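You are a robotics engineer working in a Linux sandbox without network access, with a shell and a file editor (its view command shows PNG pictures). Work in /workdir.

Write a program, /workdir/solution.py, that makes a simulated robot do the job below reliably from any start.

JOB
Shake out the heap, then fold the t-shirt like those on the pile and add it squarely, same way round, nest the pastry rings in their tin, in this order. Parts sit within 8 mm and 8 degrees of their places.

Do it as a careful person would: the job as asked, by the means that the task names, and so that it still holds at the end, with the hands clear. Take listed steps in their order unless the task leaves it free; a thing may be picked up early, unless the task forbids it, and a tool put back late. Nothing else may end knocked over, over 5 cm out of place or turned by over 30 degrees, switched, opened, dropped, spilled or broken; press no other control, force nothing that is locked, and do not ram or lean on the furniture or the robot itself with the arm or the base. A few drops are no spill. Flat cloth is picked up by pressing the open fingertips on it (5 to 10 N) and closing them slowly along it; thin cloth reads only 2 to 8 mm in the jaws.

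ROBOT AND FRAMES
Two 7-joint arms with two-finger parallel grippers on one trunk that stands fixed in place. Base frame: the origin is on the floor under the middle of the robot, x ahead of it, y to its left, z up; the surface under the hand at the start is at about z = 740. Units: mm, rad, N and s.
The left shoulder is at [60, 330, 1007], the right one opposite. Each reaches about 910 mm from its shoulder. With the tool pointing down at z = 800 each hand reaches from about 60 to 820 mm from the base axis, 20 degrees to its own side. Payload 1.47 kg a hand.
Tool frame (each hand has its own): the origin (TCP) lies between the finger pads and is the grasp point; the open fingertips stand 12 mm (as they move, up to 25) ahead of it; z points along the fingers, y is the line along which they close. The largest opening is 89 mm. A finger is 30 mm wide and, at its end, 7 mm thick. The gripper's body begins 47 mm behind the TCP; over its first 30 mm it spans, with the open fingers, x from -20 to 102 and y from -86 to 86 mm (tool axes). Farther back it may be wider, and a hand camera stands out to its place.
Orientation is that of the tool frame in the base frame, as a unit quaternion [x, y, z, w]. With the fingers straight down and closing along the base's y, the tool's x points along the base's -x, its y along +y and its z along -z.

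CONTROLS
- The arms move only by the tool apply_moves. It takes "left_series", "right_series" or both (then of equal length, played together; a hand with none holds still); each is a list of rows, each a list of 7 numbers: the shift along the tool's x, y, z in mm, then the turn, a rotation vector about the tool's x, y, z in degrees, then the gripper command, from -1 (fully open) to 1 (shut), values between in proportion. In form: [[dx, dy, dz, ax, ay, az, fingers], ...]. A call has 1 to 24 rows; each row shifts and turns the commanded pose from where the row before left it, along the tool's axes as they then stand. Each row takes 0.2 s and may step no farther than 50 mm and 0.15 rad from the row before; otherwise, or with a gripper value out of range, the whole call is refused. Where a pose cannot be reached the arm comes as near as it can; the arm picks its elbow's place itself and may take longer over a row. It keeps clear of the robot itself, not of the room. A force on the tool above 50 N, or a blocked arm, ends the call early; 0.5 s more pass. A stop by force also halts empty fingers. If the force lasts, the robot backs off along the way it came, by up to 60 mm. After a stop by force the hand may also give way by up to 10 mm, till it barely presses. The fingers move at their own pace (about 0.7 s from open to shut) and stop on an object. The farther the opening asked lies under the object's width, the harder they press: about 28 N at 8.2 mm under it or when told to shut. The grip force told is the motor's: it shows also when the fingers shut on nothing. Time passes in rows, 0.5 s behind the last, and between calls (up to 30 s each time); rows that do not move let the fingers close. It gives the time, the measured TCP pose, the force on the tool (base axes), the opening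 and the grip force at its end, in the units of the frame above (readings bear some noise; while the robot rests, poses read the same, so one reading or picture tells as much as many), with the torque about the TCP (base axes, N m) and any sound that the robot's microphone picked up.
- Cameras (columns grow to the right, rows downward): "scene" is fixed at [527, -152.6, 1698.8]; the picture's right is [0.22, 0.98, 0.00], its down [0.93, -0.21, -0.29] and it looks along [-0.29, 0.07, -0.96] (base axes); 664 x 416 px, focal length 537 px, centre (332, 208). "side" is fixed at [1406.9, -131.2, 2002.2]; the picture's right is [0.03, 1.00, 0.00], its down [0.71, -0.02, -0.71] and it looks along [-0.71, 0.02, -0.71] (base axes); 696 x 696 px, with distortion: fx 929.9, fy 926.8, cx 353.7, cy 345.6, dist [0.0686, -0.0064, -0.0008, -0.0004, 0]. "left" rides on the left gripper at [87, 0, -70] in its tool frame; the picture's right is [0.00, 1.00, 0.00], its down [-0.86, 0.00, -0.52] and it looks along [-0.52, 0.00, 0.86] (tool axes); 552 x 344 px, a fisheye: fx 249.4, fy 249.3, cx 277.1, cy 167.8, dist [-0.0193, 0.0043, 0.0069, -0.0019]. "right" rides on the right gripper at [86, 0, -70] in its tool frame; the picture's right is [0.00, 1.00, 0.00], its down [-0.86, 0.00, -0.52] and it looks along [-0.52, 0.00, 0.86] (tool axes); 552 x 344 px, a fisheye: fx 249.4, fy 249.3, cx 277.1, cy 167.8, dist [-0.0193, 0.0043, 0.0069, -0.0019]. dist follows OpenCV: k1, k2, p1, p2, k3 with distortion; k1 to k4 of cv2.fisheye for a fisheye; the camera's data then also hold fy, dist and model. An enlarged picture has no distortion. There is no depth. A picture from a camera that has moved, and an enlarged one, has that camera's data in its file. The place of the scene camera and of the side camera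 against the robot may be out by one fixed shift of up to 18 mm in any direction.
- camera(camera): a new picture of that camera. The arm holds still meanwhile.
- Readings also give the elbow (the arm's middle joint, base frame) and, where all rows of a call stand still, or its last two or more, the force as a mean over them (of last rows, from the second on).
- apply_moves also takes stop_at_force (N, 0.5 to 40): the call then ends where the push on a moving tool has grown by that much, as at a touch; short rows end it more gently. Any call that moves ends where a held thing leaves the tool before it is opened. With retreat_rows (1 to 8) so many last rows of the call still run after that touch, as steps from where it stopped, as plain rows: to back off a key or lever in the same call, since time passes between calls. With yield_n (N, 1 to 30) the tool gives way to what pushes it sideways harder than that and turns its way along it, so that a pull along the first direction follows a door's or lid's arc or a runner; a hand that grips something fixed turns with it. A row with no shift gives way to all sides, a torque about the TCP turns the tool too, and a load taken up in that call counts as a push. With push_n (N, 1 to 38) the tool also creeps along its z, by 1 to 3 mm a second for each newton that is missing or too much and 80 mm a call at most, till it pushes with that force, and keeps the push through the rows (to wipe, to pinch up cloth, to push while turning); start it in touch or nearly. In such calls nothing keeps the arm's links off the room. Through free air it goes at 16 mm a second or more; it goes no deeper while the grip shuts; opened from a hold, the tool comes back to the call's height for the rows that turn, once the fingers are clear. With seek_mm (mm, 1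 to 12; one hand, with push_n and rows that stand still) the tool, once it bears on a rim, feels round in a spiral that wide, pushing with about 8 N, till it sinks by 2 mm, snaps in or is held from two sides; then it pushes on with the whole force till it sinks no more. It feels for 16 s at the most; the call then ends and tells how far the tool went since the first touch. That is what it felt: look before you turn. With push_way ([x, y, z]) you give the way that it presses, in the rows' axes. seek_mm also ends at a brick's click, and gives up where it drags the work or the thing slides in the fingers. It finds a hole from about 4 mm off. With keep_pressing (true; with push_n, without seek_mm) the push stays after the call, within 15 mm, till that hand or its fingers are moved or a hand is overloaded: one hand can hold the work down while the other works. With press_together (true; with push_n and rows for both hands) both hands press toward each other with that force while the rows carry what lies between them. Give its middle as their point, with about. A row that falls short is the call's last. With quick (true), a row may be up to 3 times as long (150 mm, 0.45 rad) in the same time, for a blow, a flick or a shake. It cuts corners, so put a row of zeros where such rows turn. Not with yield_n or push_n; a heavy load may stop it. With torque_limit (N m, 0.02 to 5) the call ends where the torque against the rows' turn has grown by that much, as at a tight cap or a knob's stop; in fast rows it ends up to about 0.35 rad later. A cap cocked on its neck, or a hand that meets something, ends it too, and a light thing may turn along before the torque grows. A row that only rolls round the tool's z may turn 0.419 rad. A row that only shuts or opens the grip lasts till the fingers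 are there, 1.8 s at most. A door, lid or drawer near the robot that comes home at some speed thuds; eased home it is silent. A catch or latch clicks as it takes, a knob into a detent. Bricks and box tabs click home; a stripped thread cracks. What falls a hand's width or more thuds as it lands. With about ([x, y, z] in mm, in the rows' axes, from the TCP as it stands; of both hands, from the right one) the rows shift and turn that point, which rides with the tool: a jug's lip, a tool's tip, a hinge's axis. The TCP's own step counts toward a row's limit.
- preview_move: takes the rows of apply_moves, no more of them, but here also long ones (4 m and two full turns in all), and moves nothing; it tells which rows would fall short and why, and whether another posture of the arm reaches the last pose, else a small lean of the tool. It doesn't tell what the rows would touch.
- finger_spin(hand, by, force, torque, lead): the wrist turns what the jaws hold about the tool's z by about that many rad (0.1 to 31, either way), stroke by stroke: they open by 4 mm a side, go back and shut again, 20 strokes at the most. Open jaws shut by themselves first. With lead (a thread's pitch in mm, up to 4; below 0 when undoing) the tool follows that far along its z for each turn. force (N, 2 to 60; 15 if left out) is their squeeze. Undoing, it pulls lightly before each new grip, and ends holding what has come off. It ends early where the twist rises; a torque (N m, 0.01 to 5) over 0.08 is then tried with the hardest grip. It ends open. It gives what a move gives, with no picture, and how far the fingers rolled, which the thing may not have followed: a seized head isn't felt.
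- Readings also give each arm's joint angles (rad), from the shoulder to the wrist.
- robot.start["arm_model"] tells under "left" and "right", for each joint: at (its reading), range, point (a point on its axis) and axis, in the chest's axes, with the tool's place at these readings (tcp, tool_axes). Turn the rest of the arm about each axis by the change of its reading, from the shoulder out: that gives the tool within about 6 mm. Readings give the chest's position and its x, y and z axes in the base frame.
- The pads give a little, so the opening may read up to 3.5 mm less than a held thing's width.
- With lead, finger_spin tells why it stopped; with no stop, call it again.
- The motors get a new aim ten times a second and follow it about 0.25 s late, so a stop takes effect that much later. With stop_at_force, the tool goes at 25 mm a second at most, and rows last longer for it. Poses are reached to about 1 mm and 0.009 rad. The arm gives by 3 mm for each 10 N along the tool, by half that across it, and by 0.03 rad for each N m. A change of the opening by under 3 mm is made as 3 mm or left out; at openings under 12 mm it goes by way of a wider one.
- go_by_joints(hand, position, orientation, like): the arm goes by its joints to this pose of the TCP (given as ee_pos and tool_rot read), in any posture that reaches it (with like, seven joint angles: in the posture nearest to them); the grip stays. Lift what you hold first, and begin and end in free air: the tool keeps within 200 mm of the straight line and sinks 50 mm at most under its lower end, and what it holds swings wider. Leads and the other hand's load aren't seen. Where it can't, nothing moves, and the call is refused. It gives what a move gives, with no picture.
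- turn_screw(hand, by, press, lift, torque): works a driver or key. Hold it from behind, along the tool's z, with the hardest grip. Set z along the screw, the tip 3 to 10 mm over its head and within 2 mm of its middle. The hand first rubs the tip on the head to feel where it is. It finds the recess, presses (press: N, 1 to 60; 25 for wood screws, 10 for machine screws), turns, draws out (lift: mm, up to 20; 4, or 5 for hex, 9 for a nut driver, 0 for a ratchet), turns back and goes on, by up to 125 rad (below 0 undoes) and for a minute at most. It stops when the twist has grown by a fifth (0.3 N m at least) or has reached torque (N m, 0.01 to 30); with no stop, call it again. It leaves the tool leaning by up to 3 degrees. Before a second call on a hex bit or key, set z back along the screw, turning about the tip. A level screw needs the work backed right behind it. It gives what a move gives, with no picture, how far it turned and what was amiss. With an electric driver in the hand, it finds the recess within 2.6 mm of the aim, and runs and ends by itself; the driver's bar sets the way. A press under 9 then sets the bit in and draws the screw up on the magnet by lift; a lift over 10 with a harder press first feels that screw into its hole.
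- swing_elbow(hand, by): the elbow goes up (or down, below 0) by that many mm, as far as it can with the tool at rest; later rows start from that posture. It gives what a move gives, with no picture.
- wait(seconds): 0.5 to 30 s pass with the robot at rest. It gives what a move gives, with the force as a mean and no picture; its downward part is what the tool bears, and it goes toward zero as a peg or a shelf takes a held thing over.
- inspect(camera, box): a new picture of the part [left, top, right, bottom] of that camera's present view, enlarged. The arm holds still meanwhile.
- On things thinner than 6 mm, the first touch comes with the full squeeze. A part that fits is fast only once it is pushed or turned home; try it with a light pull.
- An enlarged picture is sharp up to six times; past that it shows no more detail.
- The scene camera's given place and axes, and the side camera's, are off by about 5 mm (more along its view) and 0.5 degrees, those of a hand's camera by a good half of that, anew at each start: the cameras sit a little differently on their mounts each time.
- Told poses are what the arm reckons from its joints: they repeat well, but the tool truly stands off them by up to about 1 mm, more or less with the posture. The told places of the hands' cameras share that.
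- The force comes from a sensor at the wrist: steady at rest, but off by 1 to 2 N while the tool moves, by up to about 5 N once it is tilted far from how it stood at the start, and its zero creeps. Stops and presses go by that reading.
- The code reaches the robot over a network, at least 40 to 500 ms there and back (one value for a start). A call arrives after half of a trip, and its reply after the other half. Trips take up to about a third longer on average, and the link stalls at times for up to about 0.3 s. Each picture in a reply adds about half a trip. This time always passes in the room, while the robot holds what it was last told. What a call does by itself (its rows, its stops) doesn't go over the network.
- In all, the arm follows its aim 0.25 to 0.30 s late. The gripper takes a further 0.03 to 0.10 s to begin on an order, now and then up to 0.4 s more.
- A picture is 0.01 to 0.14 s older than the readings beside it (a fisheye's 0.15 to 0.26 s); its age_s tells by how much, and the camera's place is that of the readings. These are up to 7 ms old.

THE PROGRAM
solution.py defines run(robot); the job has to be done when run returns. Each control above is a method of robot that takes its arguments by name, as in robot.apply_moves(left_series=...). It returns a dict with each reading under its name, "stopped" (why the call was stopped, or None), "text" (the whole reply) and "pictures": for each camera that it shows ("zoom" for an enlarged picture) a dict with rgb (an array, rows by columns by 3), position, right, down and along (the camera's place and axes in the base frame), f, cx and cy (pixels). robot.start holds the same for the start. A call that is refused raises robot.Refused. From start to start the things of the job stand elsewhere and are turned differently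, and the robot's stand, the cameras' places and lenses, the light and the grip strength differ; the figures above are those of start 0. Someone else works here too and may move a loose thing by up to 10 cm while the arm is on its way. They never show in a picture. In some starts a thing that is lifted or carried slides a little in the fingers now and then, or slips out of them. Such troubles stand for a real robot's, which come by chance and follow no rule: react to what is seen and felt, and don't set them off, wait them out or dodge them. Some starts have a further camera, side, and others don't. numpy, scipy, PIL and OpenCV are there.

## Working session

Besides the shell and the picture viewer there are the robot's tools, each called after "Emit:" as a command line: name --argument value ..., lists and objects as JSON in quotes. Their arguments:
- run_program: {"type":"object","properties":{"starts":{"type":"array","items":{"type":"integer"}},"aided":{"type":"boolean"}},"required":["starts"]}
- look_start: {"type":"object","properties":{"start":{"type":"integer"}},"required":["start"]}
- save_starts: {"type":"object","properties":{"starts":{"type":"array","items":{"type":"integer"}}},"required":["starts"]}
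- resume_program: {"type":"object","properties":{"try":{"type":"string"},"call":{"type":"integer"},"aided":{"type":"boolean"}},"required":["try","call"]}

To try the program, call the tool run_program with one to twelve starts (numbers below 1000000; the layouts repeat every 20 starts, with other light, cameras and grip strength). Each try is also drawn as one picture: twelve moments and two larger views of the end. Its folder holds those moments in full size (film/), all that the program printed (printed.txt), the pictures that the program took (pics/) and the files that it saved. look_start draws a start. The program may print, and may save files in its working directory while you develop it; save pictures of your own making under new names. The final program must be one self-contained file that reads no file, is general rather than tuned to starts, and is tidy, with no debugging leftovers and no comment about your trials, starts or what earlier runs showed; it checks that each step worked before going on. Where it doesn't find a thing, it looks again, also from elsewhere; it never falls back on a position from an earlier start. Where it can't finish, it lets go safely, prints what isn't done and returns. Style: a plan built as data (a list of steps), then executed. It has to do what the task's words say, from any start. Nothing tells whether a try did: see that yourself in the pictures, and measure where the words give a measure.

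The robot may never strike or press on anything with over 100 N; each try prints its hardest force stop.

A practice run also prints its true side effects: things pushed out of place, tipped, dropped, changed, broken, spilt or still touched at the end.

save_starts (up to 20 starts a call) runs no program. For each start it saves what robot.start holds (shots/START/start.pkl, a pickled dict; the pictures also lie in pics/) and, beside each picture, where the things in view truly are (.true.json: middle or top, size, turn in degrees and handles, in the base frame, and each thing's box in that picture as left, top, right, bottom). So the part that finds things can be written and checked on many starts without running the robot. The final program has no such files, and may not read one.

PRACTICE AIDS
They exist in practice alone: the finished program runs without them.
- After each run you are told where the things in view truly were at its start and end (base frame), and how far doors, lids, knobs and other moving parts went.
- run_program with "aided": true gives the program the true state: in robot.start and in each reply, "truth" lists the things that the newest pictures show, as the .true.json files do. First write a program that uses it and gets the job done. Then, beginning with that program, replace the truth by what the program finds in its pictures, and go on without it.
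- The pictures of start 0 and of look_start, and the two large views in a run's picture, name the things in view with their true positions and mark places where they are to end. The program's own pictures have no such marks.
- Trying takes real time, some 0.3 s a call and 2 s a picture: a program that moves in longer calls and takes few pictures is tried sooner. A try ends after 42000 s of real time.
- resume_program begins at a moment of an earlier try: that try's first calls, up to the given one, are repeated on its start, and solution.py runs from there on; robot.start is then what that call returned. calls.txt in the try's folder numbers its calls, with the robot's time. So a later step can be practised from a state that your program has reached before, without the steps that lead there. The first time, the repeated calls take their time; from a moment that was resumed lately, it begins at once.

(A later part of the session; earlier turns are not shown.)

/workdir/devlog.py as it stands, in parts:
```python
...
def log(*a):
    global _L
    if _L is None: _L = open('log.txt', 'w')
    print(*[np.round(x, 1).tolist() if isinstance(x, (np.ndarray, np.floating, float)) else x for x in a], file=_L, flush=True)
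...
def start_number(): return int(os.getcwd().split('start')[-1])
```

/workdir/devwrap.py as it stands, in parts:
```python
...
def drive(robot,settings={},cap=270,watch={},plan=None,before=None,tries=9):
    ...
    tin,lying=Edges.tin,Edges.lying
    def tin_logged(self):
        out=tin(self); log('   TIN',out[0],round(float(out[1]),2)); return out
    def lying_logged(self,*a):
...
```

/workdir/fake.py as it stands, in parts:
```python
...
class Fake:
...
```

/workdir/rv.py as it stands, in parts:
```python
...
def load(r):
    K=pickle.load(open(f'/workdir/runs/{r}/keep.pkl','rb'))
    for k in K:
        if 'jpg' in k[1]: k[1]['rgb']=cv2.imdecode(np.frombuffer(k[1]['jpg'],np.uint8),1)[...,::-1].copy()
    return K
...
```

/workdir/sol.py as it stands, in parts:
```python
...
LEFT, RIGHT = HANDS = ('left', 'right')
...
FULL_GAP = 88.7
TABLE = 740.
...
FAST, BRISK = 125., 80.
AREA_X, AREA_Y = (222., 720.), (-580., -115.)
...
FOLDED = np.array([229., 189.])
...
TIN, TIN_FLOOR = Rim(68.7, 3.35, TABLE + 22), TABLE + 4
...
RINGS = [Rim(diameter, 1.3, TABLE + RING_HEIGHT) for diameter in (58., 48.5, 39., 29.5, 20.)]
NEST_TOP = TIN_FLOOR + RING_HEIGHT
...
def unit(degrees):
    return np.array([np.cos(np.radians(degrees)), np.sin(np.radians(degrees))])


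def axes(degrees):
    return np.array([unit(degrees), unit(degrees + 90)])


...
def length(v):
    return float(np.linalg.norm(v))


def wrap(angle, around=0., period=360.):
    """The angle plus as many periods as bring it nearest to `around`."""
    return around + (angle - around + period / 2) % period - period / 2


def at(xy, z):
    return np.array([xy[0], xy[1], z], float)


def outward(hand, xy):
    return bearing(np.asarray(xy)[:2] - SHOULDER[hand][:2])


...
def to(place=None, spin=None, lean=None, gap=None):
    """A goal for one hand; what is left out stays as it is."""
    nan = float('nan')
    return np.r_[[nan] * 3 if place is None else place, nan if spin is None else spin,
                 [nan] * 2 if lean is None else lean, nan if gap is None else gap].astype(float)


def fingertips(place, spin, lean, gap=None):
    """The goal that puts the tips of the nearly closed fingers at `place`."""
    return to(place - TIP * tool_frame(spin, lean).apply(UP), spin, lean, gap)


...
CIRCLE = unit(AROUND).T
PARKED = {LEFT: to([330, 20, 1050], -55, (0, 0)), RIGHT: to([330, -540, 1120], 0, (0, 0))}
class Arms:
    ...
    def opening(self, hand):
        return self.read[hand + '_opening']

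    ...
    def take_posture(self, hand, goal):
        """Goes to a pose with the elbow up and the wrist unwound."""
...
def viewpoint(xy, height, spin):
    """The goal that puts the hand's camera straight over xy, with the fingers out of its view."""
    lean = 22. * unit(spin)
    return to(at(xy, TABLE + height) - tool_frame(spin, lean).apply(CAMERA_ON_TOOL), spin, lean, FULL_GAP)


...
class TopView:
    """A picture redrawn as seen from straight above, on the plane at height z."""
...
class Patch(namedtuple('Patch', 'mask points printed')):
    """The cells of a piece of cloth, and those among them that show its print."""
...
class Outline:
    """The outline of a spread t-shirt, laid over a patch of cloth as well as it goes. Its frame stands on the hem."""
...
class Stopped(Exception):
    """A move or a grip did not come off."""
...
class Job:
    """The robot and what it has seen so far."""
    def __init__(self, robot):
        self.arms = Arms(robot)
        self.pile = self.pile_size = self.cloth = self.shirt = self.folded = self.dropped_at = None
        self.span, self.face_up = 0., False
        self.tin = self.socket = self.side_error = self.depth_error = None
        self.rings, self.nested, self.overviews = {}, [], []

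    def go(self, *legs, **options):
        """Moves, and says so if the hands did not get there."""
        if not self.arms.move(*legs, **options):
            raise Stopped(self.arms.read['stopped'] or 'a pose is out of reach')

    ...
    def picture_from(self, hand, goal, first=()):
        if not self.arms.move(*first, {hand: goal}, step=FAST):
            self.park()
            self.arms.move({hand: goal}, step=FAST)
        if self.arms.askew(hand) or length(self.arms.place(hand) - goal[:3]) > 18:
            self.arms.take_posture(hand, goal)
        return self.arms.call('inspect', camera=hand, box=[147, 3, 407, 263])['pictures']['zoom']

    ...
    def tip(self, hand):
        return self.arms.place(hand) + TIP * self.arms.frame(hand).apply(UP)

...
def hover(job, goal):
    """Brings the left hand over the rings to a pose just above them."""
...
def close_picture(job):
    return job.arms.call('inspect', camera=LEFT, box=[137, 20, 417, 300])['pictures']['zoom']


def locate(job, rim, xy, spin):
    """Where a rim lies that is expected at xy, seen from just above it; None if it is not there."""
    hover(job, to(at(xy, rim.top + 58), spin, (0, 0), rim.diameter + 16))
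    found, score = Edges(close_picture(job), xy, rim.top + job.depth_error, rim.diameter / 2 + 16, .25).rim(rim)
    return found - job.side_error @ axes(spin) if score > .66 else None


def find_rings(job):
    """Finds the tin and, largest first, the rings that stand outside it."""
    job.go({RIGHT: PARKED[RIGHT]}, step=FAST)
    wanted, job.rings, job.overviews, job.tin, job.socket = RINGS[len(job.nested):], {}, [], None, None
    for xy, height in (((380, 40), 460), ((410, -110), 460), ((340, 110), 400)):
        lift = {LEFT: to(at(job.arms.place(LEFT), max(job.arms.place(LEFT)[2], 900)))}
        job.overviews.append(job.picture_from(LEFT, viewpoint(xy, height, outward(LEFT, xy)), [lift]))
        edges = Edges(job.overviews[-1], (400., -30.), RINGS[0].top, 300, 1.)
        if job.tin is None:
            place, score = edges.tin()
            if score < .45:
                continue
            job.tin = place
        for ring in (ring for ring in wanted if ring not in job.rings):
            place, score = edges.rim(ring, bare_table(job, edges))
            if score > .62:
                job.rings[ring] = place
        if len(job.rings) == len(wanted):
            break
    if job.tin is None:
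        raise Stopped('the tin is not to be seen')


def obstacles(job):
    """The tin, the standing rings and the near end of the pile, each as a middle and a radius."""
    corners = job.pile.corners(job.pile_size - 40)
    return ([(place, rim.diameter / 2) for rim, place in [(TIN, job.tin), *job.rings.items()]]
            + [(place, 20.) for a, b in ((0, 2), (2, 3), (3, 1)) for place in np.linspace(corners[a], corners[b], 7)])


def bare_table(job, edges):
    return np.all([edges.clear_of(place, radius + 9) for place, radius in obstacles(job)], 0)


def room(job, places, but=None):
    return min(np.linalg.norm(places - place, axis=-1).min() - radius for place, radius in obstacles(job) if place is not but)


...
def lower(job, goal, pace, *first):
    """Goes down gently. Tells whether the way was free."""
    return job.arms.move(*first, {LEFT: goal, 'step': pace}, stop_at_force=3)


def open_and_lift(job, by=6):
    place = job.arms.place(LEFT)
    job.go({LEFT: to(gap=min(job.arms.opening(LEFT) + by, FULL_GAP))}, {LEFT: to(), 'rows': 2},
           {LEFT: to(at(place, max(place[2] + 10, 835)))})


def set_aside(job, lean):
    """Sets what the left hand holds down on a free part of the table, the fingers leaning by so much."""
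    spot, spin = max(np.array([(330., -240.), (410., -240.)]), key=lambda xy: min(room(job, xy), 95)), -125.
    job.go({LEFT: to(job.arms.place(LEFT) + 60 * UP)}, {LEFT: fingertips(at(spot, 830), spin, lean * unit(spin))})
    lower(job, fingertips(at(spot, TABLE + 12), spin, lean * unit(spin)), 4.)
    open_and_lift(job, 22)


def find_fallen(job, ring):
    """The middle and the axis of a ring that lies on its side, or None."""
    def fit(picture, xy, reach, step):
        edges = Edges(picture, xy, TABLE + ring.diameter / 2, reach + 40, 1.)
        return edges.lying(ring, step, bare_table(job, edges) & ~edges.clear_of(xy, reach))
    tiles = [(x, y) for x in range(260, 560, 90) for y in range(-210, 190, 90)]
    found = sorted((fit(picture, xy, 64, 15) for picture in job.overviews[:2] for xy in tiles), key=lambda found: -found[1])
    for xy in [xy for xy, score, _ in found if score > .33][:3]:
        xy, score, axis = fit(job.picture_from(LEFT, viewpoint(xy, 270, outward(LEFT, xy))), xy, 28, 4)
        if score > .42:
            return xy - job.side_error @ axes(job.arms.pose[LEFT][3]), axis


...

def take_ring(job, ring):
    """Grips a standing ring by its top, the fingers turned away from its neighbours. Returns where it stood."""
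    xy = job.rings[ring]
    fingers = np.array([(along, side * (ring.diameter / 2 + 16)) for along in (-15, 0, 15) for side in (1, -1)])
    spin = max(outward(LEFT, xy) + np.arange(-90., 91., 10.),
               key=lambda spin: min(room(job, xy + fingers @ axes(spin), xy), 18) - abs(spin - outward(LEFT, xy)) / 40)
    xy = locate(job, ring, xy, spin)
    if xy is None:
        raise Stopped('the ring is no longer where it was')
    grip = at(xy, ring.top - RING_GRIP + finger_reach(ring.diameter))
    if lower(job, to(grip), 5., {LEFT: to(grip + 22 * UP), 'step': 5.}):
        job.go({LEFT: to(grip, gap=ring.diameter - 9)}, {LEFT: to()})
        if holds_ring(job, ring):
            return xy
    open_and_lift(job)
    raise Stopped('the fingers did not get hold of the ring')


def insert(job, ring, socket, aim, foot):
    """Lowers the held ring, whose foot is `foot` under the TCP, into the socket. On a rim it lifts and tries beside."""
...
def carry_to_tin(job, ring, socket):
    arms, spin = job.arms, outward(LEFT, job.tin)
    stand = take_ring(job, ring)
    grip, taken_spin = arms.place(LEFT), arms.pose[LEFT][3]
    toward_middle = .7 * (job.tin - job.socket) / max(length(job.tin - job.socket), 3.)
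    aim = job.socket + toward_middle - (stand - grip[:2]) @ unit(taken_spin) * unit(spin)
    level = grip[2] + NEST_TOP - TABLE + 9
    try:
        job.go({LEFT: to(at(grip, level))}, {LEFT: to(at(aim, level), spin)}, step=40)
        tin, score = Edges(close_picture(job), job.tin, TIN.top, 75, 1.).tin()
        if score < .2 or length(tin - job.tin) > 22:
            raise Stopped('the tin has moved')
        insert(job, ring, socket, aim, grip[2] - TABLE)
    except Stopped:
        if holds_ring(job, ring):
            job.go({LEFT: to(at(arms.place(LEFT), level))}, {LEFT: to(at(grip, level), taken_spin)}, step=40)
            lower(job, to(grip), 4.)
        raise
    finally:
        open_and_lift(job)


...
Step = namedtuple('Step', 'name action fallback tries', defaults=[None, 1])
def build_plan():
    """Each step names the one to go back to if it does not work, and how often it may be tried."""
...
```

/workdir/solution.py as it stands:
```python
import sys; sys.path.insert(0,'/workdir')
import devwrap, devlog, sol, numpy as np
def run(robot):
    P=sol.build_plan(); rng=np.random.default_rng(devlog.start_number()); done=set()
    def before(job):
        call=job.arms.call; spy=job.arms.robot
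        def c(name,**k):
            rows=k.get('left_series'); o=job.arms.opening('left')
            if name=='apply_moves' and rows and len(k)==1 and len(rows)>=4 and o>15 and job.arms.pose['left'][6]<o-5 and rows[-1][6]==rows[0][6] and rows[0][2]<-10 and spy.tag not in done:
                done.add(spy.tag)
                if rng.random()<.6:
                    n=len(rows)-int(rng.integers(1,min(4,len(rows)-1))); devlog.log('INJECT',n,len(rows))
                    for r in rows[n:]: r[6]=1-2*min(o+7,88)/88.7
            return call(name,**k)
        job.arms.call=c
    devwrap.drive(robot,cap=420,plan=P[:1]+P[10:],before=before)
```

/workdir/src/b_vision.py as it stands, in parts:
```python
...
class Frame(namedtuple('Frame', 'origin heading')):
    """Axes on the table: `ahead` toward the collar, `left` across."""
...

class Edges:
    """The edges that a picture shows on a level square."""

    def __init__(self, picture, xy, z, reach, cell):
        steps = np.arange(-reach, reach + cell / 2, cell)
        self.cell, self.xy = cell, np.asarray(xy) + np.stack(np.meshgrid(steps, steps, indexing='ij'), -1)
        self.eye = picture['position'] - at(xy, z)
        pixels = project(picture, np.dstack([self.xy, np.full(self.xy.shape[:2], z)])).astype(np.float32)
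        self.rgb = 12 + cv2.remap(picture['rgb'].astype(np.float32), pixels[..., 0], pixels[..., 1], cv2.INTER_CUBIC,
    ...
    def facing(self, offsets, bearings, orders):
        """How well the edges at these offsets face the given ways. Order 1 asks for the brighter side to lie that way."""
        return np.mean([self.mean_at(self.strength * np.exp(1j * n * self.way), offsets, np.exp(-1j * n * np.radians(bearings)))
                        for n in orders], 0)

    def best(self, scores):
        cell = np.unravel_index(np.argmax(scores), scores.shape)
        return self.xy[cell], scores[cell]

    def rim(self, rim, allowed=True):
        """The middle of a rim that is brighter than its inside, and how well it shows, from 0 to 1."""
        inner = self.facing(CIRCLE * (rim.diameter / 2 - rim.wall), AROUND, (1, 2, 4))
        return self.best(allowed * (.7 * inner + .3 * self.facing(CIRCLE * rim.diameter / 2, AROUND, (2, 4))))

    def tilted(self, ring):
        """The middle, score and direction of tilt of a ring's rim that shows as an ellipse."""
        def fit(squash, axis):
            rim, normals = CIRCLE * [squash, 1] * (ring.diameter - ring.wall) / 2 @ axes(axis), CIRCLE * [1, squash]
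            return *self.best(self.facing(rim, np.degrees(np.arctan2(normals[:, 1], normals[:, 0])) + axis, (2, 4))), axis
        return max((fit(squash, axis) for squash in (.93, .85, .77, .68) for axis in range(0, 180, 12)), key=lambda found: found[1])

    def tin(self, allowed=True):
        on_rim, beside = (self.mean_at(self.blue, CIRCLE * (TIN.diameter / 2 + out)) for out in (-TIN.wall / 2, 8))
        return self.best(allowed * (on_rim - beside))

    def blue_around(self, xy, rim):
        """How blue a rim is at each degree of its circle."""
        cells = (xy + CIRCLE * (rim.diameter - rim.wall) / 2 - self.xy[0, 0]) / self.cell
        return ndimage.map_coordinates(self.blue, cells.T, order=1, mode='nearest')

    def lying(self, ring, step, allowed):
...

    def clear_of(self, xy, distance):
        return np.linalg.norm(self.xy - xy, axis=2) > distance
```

```bash
cd /workdir; python3 - <<'E'
p='src/b_vision.py'; s=open(p).read()
s=s.replace("def tilted(self, ring):","def tilted(self, ring, allowed):")
s=s.replace("return *self.best(self.facing(rim, np.degrees(np.arctan2(normals[:, 1], normals[:, 0])) + axis, (2, 4))), axis",
"return *self.best(allowed * self.facing(rim, np.degrees(np.arctan2(*normals.T[::-1])) + axis, (2, 4))), axis")
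s=s.replace("""    def blue_around(self, xy, rim):
        \"\"\"How blue a rim is at each degree of its circle.\"\"\"
        cells = (xy + CIRCLE * (rim.diameter - rim.wall) / 2 - self.xy[0, 0]) / self.cell
        return ndimage.map_coordinates(self.blue, cells.T, order=1, mode='nearest')
""","""    def is_blue(self, xy, rim):
        cells = (xy + CIRCLE * (rim.diameter - rim.wall) / 2 - self.xy[0, 0]) / self.cell
        return ndimage.map_coordinates(self.blue, cells.T, order=1, mode='nearest').mean() > .5
""")
s=s.replace("""    def clear_of(self, xy, distance):
        return np.linalg.norm(self.xy - xy, axis=2) > distance
""","""    def within(self, distance, xy):
        return np.linalg.norm(self.xy - xy, axis=2) < distance
""")
open(p,'w').write(s)
p='src/d_rings.py'; s=open(p).read()
s=s.replace("""    found, score = Edges(close_picture(job), xy, rim.top + job.depth_error, rim.diameter / 2 + 16, .25).rim(rim)
    return found - job.side_error @ axes(spin) if score > .66 else None
""","""    edges = Edges(close_picture(job), xy, rim.top + job.depth_error, rim.diameter / 2 + 16, .25)
    found, score = edges.rim(rim)
    if score > .5 if rim is TIN else score > .66 and not edges.is_blue(found, rim):
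        return found - job.side_error @ axes(spin)
""")
s=s.replace("""            place, score = edges.rim(ring, bare_table(job, edges))
            if score > .62:
""","""            place, score = edges.rim(ring, bare_table(job, edges))
            if score > .62 and length(place - job.mistaken.get(ring, np.inf)) > 15:
""")
s=s.replace("""    return np.all([edges.clear_of(place, radius + 9) for place, radius in obstacles(job)], 0)
""","""    return (edges.xy[..., 0] > AREA_X[0] + 6) & ~np.any([edges.within(radius + 9, place) for place, radius in obstacles(job)], 0)
""")
a=s.index("def find_fallen"); b=s.index("def take_ring")
s=s[:a]+'''def find_lying(job, ring):
    """The middle and the axis of a ring that lies on its side, or None."""
    def fit(picture, xy, reach, step):
        edges = Edges(picture, xy, TABLE + ring.diameter / 2, reach + 40, 1.)
        return edges.lying(ring, step, bare_table(job, edges) & edges.within(reach, xy))
    tiles = [(x, y) for x in range(260, 560, 90) for y in range(-210, 190, 90)]
    afar = max((fit(picture, xy, 64, 15) for picture in job.overviews[:2] for xy in tiles), key=score_of)
    if score_of(afar) > .33:
        spin = wrap(afar[2], outward(LEFT, afar[0]), 180)
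        close = fit(job.picture_from(LEFT, viewpoint(afar[0] + 70 * unit(spin), 270, spin)), afar[0], 24, 4)
        xy, score, axis = max(afar, close, key=score_of)
        if score > .45:
            return xy - job.side_error @ axes(spin), axis


def find_leaning(job, ring):
    """The middle and the direction of tilt of a ring that has come down on the tin or against it."""
    spin = outward(LEFT, job.tin)
    edges = Edges(job.picture_from(LEFT, viewpoint(job.tin, 300, spin)), job.tin, TABLE + 42, 120, .7)
    others = np.any([edges.within(other.diameter / 2, place) for other, place in job.rings.items()], 0)
    xy, _, axis = edges.tilted(ring, edges.within(85, job.tin) & ~others)
    return xy - job.side_error @ axes(spin), axis


def recover(job, ring, socket):
    """Stands up a ring that lies on its side or leans on the tin."""
    lying = find_lying(job, ring)
    xy, axis = lying or find_leaning(job, ring)
    spin = wrap(axis, outward(LEFT, xy), 180)
    if lying:
        tips, lean = at(xy, TABLE + max(ring.diameter / 2 - 5, 7.5)), -8 * unit(spin)
    else:
        tips, lean = at(xy, 4 + (socket.top if length(xy - job.tin) < 46 else TIN.top)), (0, 0)
    sides = xy + np.outer((1, -1), unit(spin + 90)) * ring.diameter / 2
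    gap = min(ring.diameter + np.clip(2 * (room(job, sides) - 12), 20, 40), FULL_GAP)
    job.mistaken.clear()
    hover(job, fingertips(at(tips, 825), spin, lean, gap))
    if lower(job, fingertips(tips, spin, lean), 4.) or job.tip(LEFT)[2] < tips[2] + 5:
        job.go({LEFT: to(gap=11)}, {LEFT: to(), 'rows': 2})
        if job.arms.opening(LEFT) > 15:
            return set_aside(job, 62. if lying else 0.)
    open_and_lift(job)


'''+s[b:]
s=s.replace("""    xy = locate(job, ring, xy, spin)
    if xy is None:
        raise Stopped('the ring is no longer where it was')
""","""    xy = locate(job, ring, xy, spin)
    if xy is None:
        job.mistaken[ring] = job.rings[ring]
        raise Stopped('no ring stands where it was seen')
""")
s=s.replace("""        tin, score = Edges(close_picture(job), job.tin, TIN.top, 75, 1.).tin()
        if score < .2 or length(tin - job.tin) > 22:
""","""        edges = Edges(close_picture(job), job.tin, TIN.top, 60, 1.)
        if score_of(edges.tin(edges.within(13, job.tin))) < .42:
""")
open(p,'w').write(s)
p='src/b_vision.py'; s=open(p).read()
s=s.replace("key=lambda found: found[1])","key=score_of)")
s=s.replace("class Edges:",'''def score_of(found):
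    return found[1]


class Edges:''')
open(p,'w').write(s)
p='src/c_shirt.py'; s=open(p).read()
s=s.replace("self.rings, self.nested, self.overviews = {}, [], []","self.rings, self.mistaken, self.nested, self.overviews = {}, {}, [], []")
open(p,'w').write(s)
p='devwrap.py'; s=open(p).read()
s=s.replace("""    def tin_logged(self):
        out=tin(self)""","""    tilted=Edges.tilted
    def tilted_logged(self,*a):
        out=tilted(self,*a); log('   TILTED',out[0],round(float(out[1]),2),out[2]); return out
    Edges.tilted=tilted_logged
    def tin_logged(self,*a):
        out=tin(self,*a)""")
open(p,'w').write(s)
E
./build.sh; grep -n clear_of sol.py; cat > /tmp/t6.py <<'E'
import numpy as np, sol
from sol import *
from rv import load
from fake import Fake
def P(k): return {a:(np.array(b) if a in('position','right','down','along') else b) for a,b in k[1].items()}
for r,n,idx in (('43',1,(13,14,15)),('41',4,None),('44',1,None)):
    K=load('015_start'+r)
    if idx is None:
        idx=[i for i,k in enumerate(K) if k[0]=='find_rings' and any(v['tilt']>80 for m,v in k[2].items() if 'ring' in m)][:3]
    f=Fake(int(r)%20,None); it=iter([P(K[i]) for i in idx]); f.pic=lambda s,r: next(it,P(K[idx[0]]))
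    job=Job(f); job.pile,job.pile_size=Frame(np.array([650,0.]),0),FOLDED; job.nested=RINGS[:n]; job.side_error=np.zeros(2); job.depth_error=0
    am=f.apply_moves
    def moves(**k):
        r=am(**k); r["left_opening"]+=8; print('   ',np.round(r['left_ee_pos']),round(r['left_opening'])); return r
    job.arms.take_posture('right',sol.PARKED['right']); job.arms.take_posture('left',sol.viewpoint((560,0),520,-33))
    find_rings(job); print(job.tin,job.rings); f.apply_moves=moves
    recover(job,RINGS[n],RINGS[n-1]._replace(top=NEST_TOP)); find_rings(job)
E
python3 /tmp/t6.py
```

```text
539:    def clear_of_pile(self, margin):
742:                     {LEFT: (262, span / 2 - 328, 770), RIGHT: (262, 770)}, min(-335, job.clear_of_pile(170)), 10)
762:    job.hang_and_lay(span, (-90, -90), 335, {LEFT: (252, -176, 772), RIGHT: (266, 772)}, min(-178, job.clear_of_pile(8)) - span / 2)
[382. -49.] {Rim(diameter=39.0, wall=1.3, top=772.0): array([261.,  58.]), Rim(diameter=29.5, wall=1.3, top=772.0): array([351., 136.]), Rim(diameter=20.0, wall=1.3, top=772.0): array([359.,  66.])}
    [347.  -8. 943.] 97
    [317. -52. 849.] 96
    [317. -52. 790.] 96
    [317. -52. 790.] 19
    [ 330. -240.  854.] 19
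    [ 330. -240.  776.] 19
    [ 330. -240.  835.] 49
    [ 330. -240.  835.] 49
    [ 340.   76. 1103.] 97
    [ 376.  -68. 1103.] 97
    [ 298.  143. 1043.] 97
[485.  78.] {}
    [399. 148. 913.] 97
    [400. 161. 849.] 68
    [400. 161. 771.] 68
    [400. 161. 771.] 19
    [ 342. -223.  841.] 19
    [ 342. -223.  763.] 19
    [ 342. -223.  835.] 49
    [ 342. -223.  835.] 49
    [ 340.   76. 1103.] 97
    [ 376.  -68. 1103.] 97
    [ 298.  143. 1043.] 97
[398. -62.] {Rim(diameter=39.0, wall=1.3, top=772.0): array([333.,  34.]), Rim(diameter=29.5, wall=1.3, top=772.0): array([373., 105.]), Rim(diameter=20.0, wall=1.3, top=772.0): array([306., 129.])}
    [383. -17. 913.] 97
    [390.  -5. 849.] 76
    [390.  -5. 783.] 76
    [390.  -5. 783.] 19
    [ 342. -223.  841.] 19
    [ 342. -223.  763.] 19
    [ 342. -223.  835.] 49
    [ 342. -223.  835.] 49
    [ 340.   76. 1103.] 97
    [ 376.  -68. 1103.] 97
    [ 298.  143. 1043.] 97
```

```bash
cd /workdir; for s in 21 22 23 24 25 26 27; do echo == $s; grep -E "^STEP|FIT|STOPPED" runs/012_start$s/log.txt | cut -c1-75 | sed "s/ {'hem.*//" | awk '/STEP/{printf "\n%s t=%s ",$2,$6;next}{printf "%s |",$0}' | sed 's/  */ /g' | cut -c1-420; done; cat wrap012.py; nproc
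```

```text
== 21

survey t=0 
shake_heap t=8.5 
take_a_corner t=20.2 
take_the_far_corner t=30.7 
spread_till_the_hem_shows t=44.8 FIT [372.6, -457.2] 127.0 area 68460.0 print False | FIT [561.7, -299.4] 170.0 area 97264.0 print False |
lay_flat t=74.7 FIT [261.1, -336.5] -0.7 area 121416.0 print True |
fold_first_side t=94.2 FIT [280.9, -140.3] -76.2 area 98088.0 print False | FIT [311.2, -115.2] -83.1 area 107576.0 print False | FIT [326.5, -155.4] -86.1 area 111280.0 print False |
fold_second_side t=155.3 
fold_in_half t=170.6 
take_a_corner t=173.9 
take_the_far_corner t=195.4 
spread_till_the_hem_shows t=211.4 FIT [324.5, -121.4] -97.5 area 84884.0 print True | FIT [136.3, -201.4] -41.1 area 88796.0 print False | FIT [253.9, -77.1] -63.8 area 75804.0 print True |
take_a_corner t=270.3 
take_the_far_corner t=270.3 
== 22

survey t=0 
shake_heap t=8.0 
take_a_corner t=18.7 
take_the_far_corner t=29.6 
spread_till_the_hem_shows t=45.0 FIT [492.3, -448.2] 163.9 area 97096.0 print False |
lay_flat t=58.6 FIT [252.6, -331.2] 0.3 area 146968.0 print False |
fold_first_side t=79.3 FIT [323.1, -139.6] -84.9 area 112616.0 print False | FIT [316.6, -158.0] -86.0 area 108612.0 print False |
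fold_second_side t=119.6 
fold_in_half t=134.8 
take_a_corner t=137.9 
== 23

survey t=0 
shake_heap t=8.4 
take_a_corner t=19.4 
take_the_far_corner t=31.9 
spread_till_the_hem_shows t=47.5 FIT [354.1, -436.4] 137.3 area 47424.0 print False | FIT [402.3, -429.0] 89.8 area 43512.0 print False | FIT [350.0, -449.7] 137.1 area 51304.0 print False |
take_a_corner t=104.4 
take_the_far_corner t=104.4 
spread_till_the_hem_shows t=119.6 FIT [166.7, -536.1] 46.7 area 85508.0 print False | FIT [533.1, -374.3] 176.2 area 100052.0 print False |
lay_flat t=152.6 FIT [238.5, -328.7] -3.3 area 139040.0 print True |
fold_first_side t=171.7 FIT [340.1, -155.8] -92.8 area 98764.0 print False | FIT [314.1, -157.3] -87.3 area 107084.0 print False | FIT [292.7, -153.2] -84.7 area 102560.0 print False |
fold_second_side t=232.9 
fold_in_half t=251.5 
take_a_corner t=254.8 
== 24

survey t=0 
shake_heap t=8.4 
take_a_corner t=19.2 
take_the_far_corner t=30.9 
spread_till_the_hem_shows t=46.6 FIT [345.0, -205.4] -140.1 area 47152.0 print False | FIT [394.2, -410.0] 90.7 area 45084.0 print False | FIT [357.4, -222.0] -142.6 area 51420.0 print False |
take_a_corner t=101.2 
take_the_far_corner t=101.2 
spread_till_the_hem_shows t=115.2 FIT [108.1, -468.6] 39.0 area 80988.0 print True |
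take_a_corner t=141.1 
take_the_far_corner t=141.1 
spread_till_the_hem_shows t=159.1 FIT [151.0, -232.4] -42.9 area 83668.0 print False | FIT [403.5, -159.3] -89.5 area 113956.0 print False | FIT [108.7, -259.4] -42.1 area 81096.0 print False |
== 25

survey t=0 
shake_heap t=8.4 
take_a_corner t=20.4 
take_the_far_corner t=31.7 
spread_till_the_hem_shows t=47.0 FIT [172.9, -470.6] 36.7 area 80352.0 print True | FIT [572.3, -375.7] 167.0 area 113096.0 print False |
lay_flat t=79.7 FIT [246.9, -344.4] 0.7 area 127660.0 print True |
fold_first_side t=97.7 
== 26

survey t=0 
shake_heap t=8.9 
take_a_corner t=23.9 
take_the_far_corner t=36.5 
spread_till_the_hem_shows t=52.1 FIT [138.0, -542.0] 57.0 area 79840.0 print True | FIT [548.9, -353.2] 169.3 area 107088.0 print False |
lay_flat t=85.0 FIT [225.7, -328.0] -1.1 area 141480.0 print True |
fold_first_side t=103.3 FIT [287.2, -168.0] -81.6 area 106048.0 print False | FIT [298.1, -153.0] -83.9 area 105544.0 print False | FIT [310.2, -156.7] -86.6 area 106264.0 print False |
fold_second_side t=168.5 
fold_in_half t=186.3 
take_a_corner t=189.6 
take_the_far_corner t=203.7 
spread_till_the_hem_shows t=218.7 FIT [135.6, -220.8] -50.1 area 91264.0 print False | FIT [374.8, -128.8] -91.1 area 118268.0 print True | FIT [10.2, -461.6] 10.8 area 68732.0 print False |
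== 27

survey t=0 
shake_heap t=8.3 
take_a_corner t=20.0 
take_the_far_corner t=31.0 
take_a_corner t=34.4 
take_the_far_corner t=45.6 
spread_till_the_hem_shows t=59.8 FIT [357.8, -512.7] 122.6 area 65232.0 print True | FIT [375.4, -505.0] 85.9 area 66096.0 print False | FIT [83.7, -197.6] -28.6 area 53172.0 print False |
take_a_corner t=117.4 
take_the_far_corner t=117.4 
spread_till_the_hem_shows t=133.4 FIT [542.0, -400.9] 169.4 area 105324.0 print False |
lay_flat t=149.0 FIT [240.7, -333.1] -1.2 area 143060.0 print True |
fold_first_side t=168.5 FIT [333.1, -150.0] -86.7 area 108968.0 print False |
fold_second_side t=190.5 
fold_in_half t=205.4 
add_to_pile t=218.4 
import sys; sys.path.insert(0,'/workdir')
import devwrap, devlog
V={21:dict(),22:dict(SCOOP=(35.,38.,28.),HALF_GRIP=(20.,50.,0.)),23:dict(SCOOP=(55.,52.,35.),HALF_GRIP=(8.,44.,10.)),24:dict(SCOOP=(35.,60.,20.),OVERSHOOT=30.),
   25:dict(SCOOP=(55.,52.,35.),HALF_GRIP=(20.,50.,0.),FOLD_RISE=.7),26:dict(SCOOP=(35.,38.,28.),HALF_GRIP=(8.,44.,10.),END_LEAN=35.),27:dict(SCOOP=(25.,64.,8.),FOLD_RISE=.7)}
def run(robot):
    devwrap.drive(robot,dict(MOST_SETBACKS=2,**V[devlog.start_number()]),cap=270,
                  watch=dict(fold_first_side=('side',),fold_second_side=('side',),fold_in_half=('right','side'),add_to_pile=('left','side')))
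2
```

```bash
cd /workdir; cat > wrap016.py <<'E'
import sys; sys.path.insert(0,'/workdir')
import devwrap, devlog, sol, numpy as np, cv2
from sol import *
V=[(326,-155,-86),(316,-158,-86),(293,-153,-85),(310,-157,-87),(333,-150,-87),(300,-140,-82),(340,-156,-92)]
def put(o,ang,H): return np.array(o)+H@axes(ang)
def cut(hi,top=0):
    P=np.array([(0,0),(0,159),(252,159),(247,202),(323,240),(390,122),(404,97),(430,50),(419,0)],float)
    near=np.array([(0,0),(0,83),(404,97),(430,50),(419,0)],float)
    Q=np.vstack([P if hi else near,near[::-1]*[1,-1]]); Q[:,0]=np.maximum(Q[:,0],top); return Q
def patch(poly):
    m=cv2.fillPoly(np.zeros(TopView.SHAPE,np.uint8),[np.int32((poly-TopView.ORIGIN)[:,::-1]/2)],1)>0
    xy=TopView.ORIGIN+2*np.stack(np.indices(TopView.SHAPE),-1)
    return Patch(m,xy[m],xy[m][:0])
def run(robot):
    x,y,a=V[devlog.start_number()%7]; o=np.array([x,y],float); P=sol.build_plan()
    seq=iter([put(o,a,cut(0)),put(o-195*unit(a),a,cut(0,203))])
    def clear_away(job):
        m=np.array([490,-330.])
        job.go({RIGHT:to(at(m,900),0,(0,0),88),LEFT:PARKED[LEFT]},{RIGHT:to(at(m,825)),'step':35},{RIGHT:to(gap=0)},{RIGHT:to(),'rows':3},step=FAST)
        job.go({RIGHT:to(at(m,1080))},{RIGHT:to([740,-400,1080])},{RIGHT:to([740,-400,830])},{RIGHT:to(gap=80),'rows':3},{RIGHT:viewpoint((420,-360),520,0.)},step=BRISK)
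        job.cloth=patch(put(o,a,cut(1))); job.shirt=Outline(job.cloth)
        job.holds=lambda *hs: all(job.arms.pose[h][6]<1 for h in hs)
        def look(hand=RIGHT,first=(),over=(450,-350),height=560,z=0):
            job.picture_from(hand,viewpoint(over,height,0.),first); job.cloth=patch(next(seq)); return job.cloth
        job.look_at_cloth=look
    devwrap.drive(robot,cap=130,plan=P[:1]+[Step('x',clear_away)]+P[7:10],tries=1)
E
cp wrap016.py solution.py; cat > /tmp/t7.py <<'E'
import os,sys; sys.path.insert(0,'/workdir'); os.makedirs('/tmp/x_start46',exist_ok=True)
import numpy as np
from fake import Fake
from rv import load
f=Fake(6,None); k=load('015_start45')[0][1]; f.pic=lambda s,r:{a:(np.array(b) if a in('position','right','down','along') else b) for a,b in k.items()}
import wrap016
os.chdir('/tmp/x_start46'); wrap016.run(f)
E
python3 /tmp/t7.py 2>&1 | cut -c1-150; grep -E "STEP|STOPPED" /tmp/x_start46/log.txt
```

```text
  call 14 clear [43, -1, 2, 6] ((-1, 'wrist', 'fore'), 2)
  call 15 clear [6, 6, 6, 6, 6, 6, 6, 6, 5, 6, 5, 6, 5, 6, 5] ((5, 'wrist', 'fore'), 9)
  call 16 clear [20, 38, 39, 39, 39, 40, 40, 40, 41, 42, 42, 43, 44, 45, 47, 48, 49, 51, 52, 56] ((20, 'wrist', 'fore'), 1)
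  call 16 J6 [np.float64(0.18), np.float64(0.82)]
  call 17 J6 [np.float64(0.14), np.float64(0.9)]
  call 23 clear [40, 13, 16, 19] ((13, 'wrist', 'fore'), 2)
  call 24 clear [19, 19, 19, 19, 19, 19, 19, 19, 19, 19, 19, 19, 19, 19, 19, 19, 19, 19] ((19, 'wrist', 'fore'), 1)
  call 25 clear [37, 38, 39, 39, 40, 40, 41, 40, 40, 39, 40, 39, 39, 38, 39, 38, 39, 37, 38, 38, 38, 38, 38] ((37, 'cam', 'body'), 1)
  call 26 clear [38, 38, 37, 37, 37, 37, 37, 37, 37, 37, 27, 21, 34] ((21, 'wrist', 'wrist'), 12)
  call 26 J6 [np.float64(0.57), np.float64(0.06)]
  call 27 clear [34, 33, 33, 22, 24, 37, 37, 111, 207, 264, 264, 336, 374, 414] ((22, 'wrist', 'wrist'), 4)
  call 27 J6 [np.float64(0.56), np.float64(0.07)]
undone 0
STEP survey call 0 t 0
STEP clear_away call 4 t 1.0
STEP fold_second_side call 6 t 9.5
STEP fold_in_half call 12 t 22.3
STEP add_to_pile call 18 t 37.8
```

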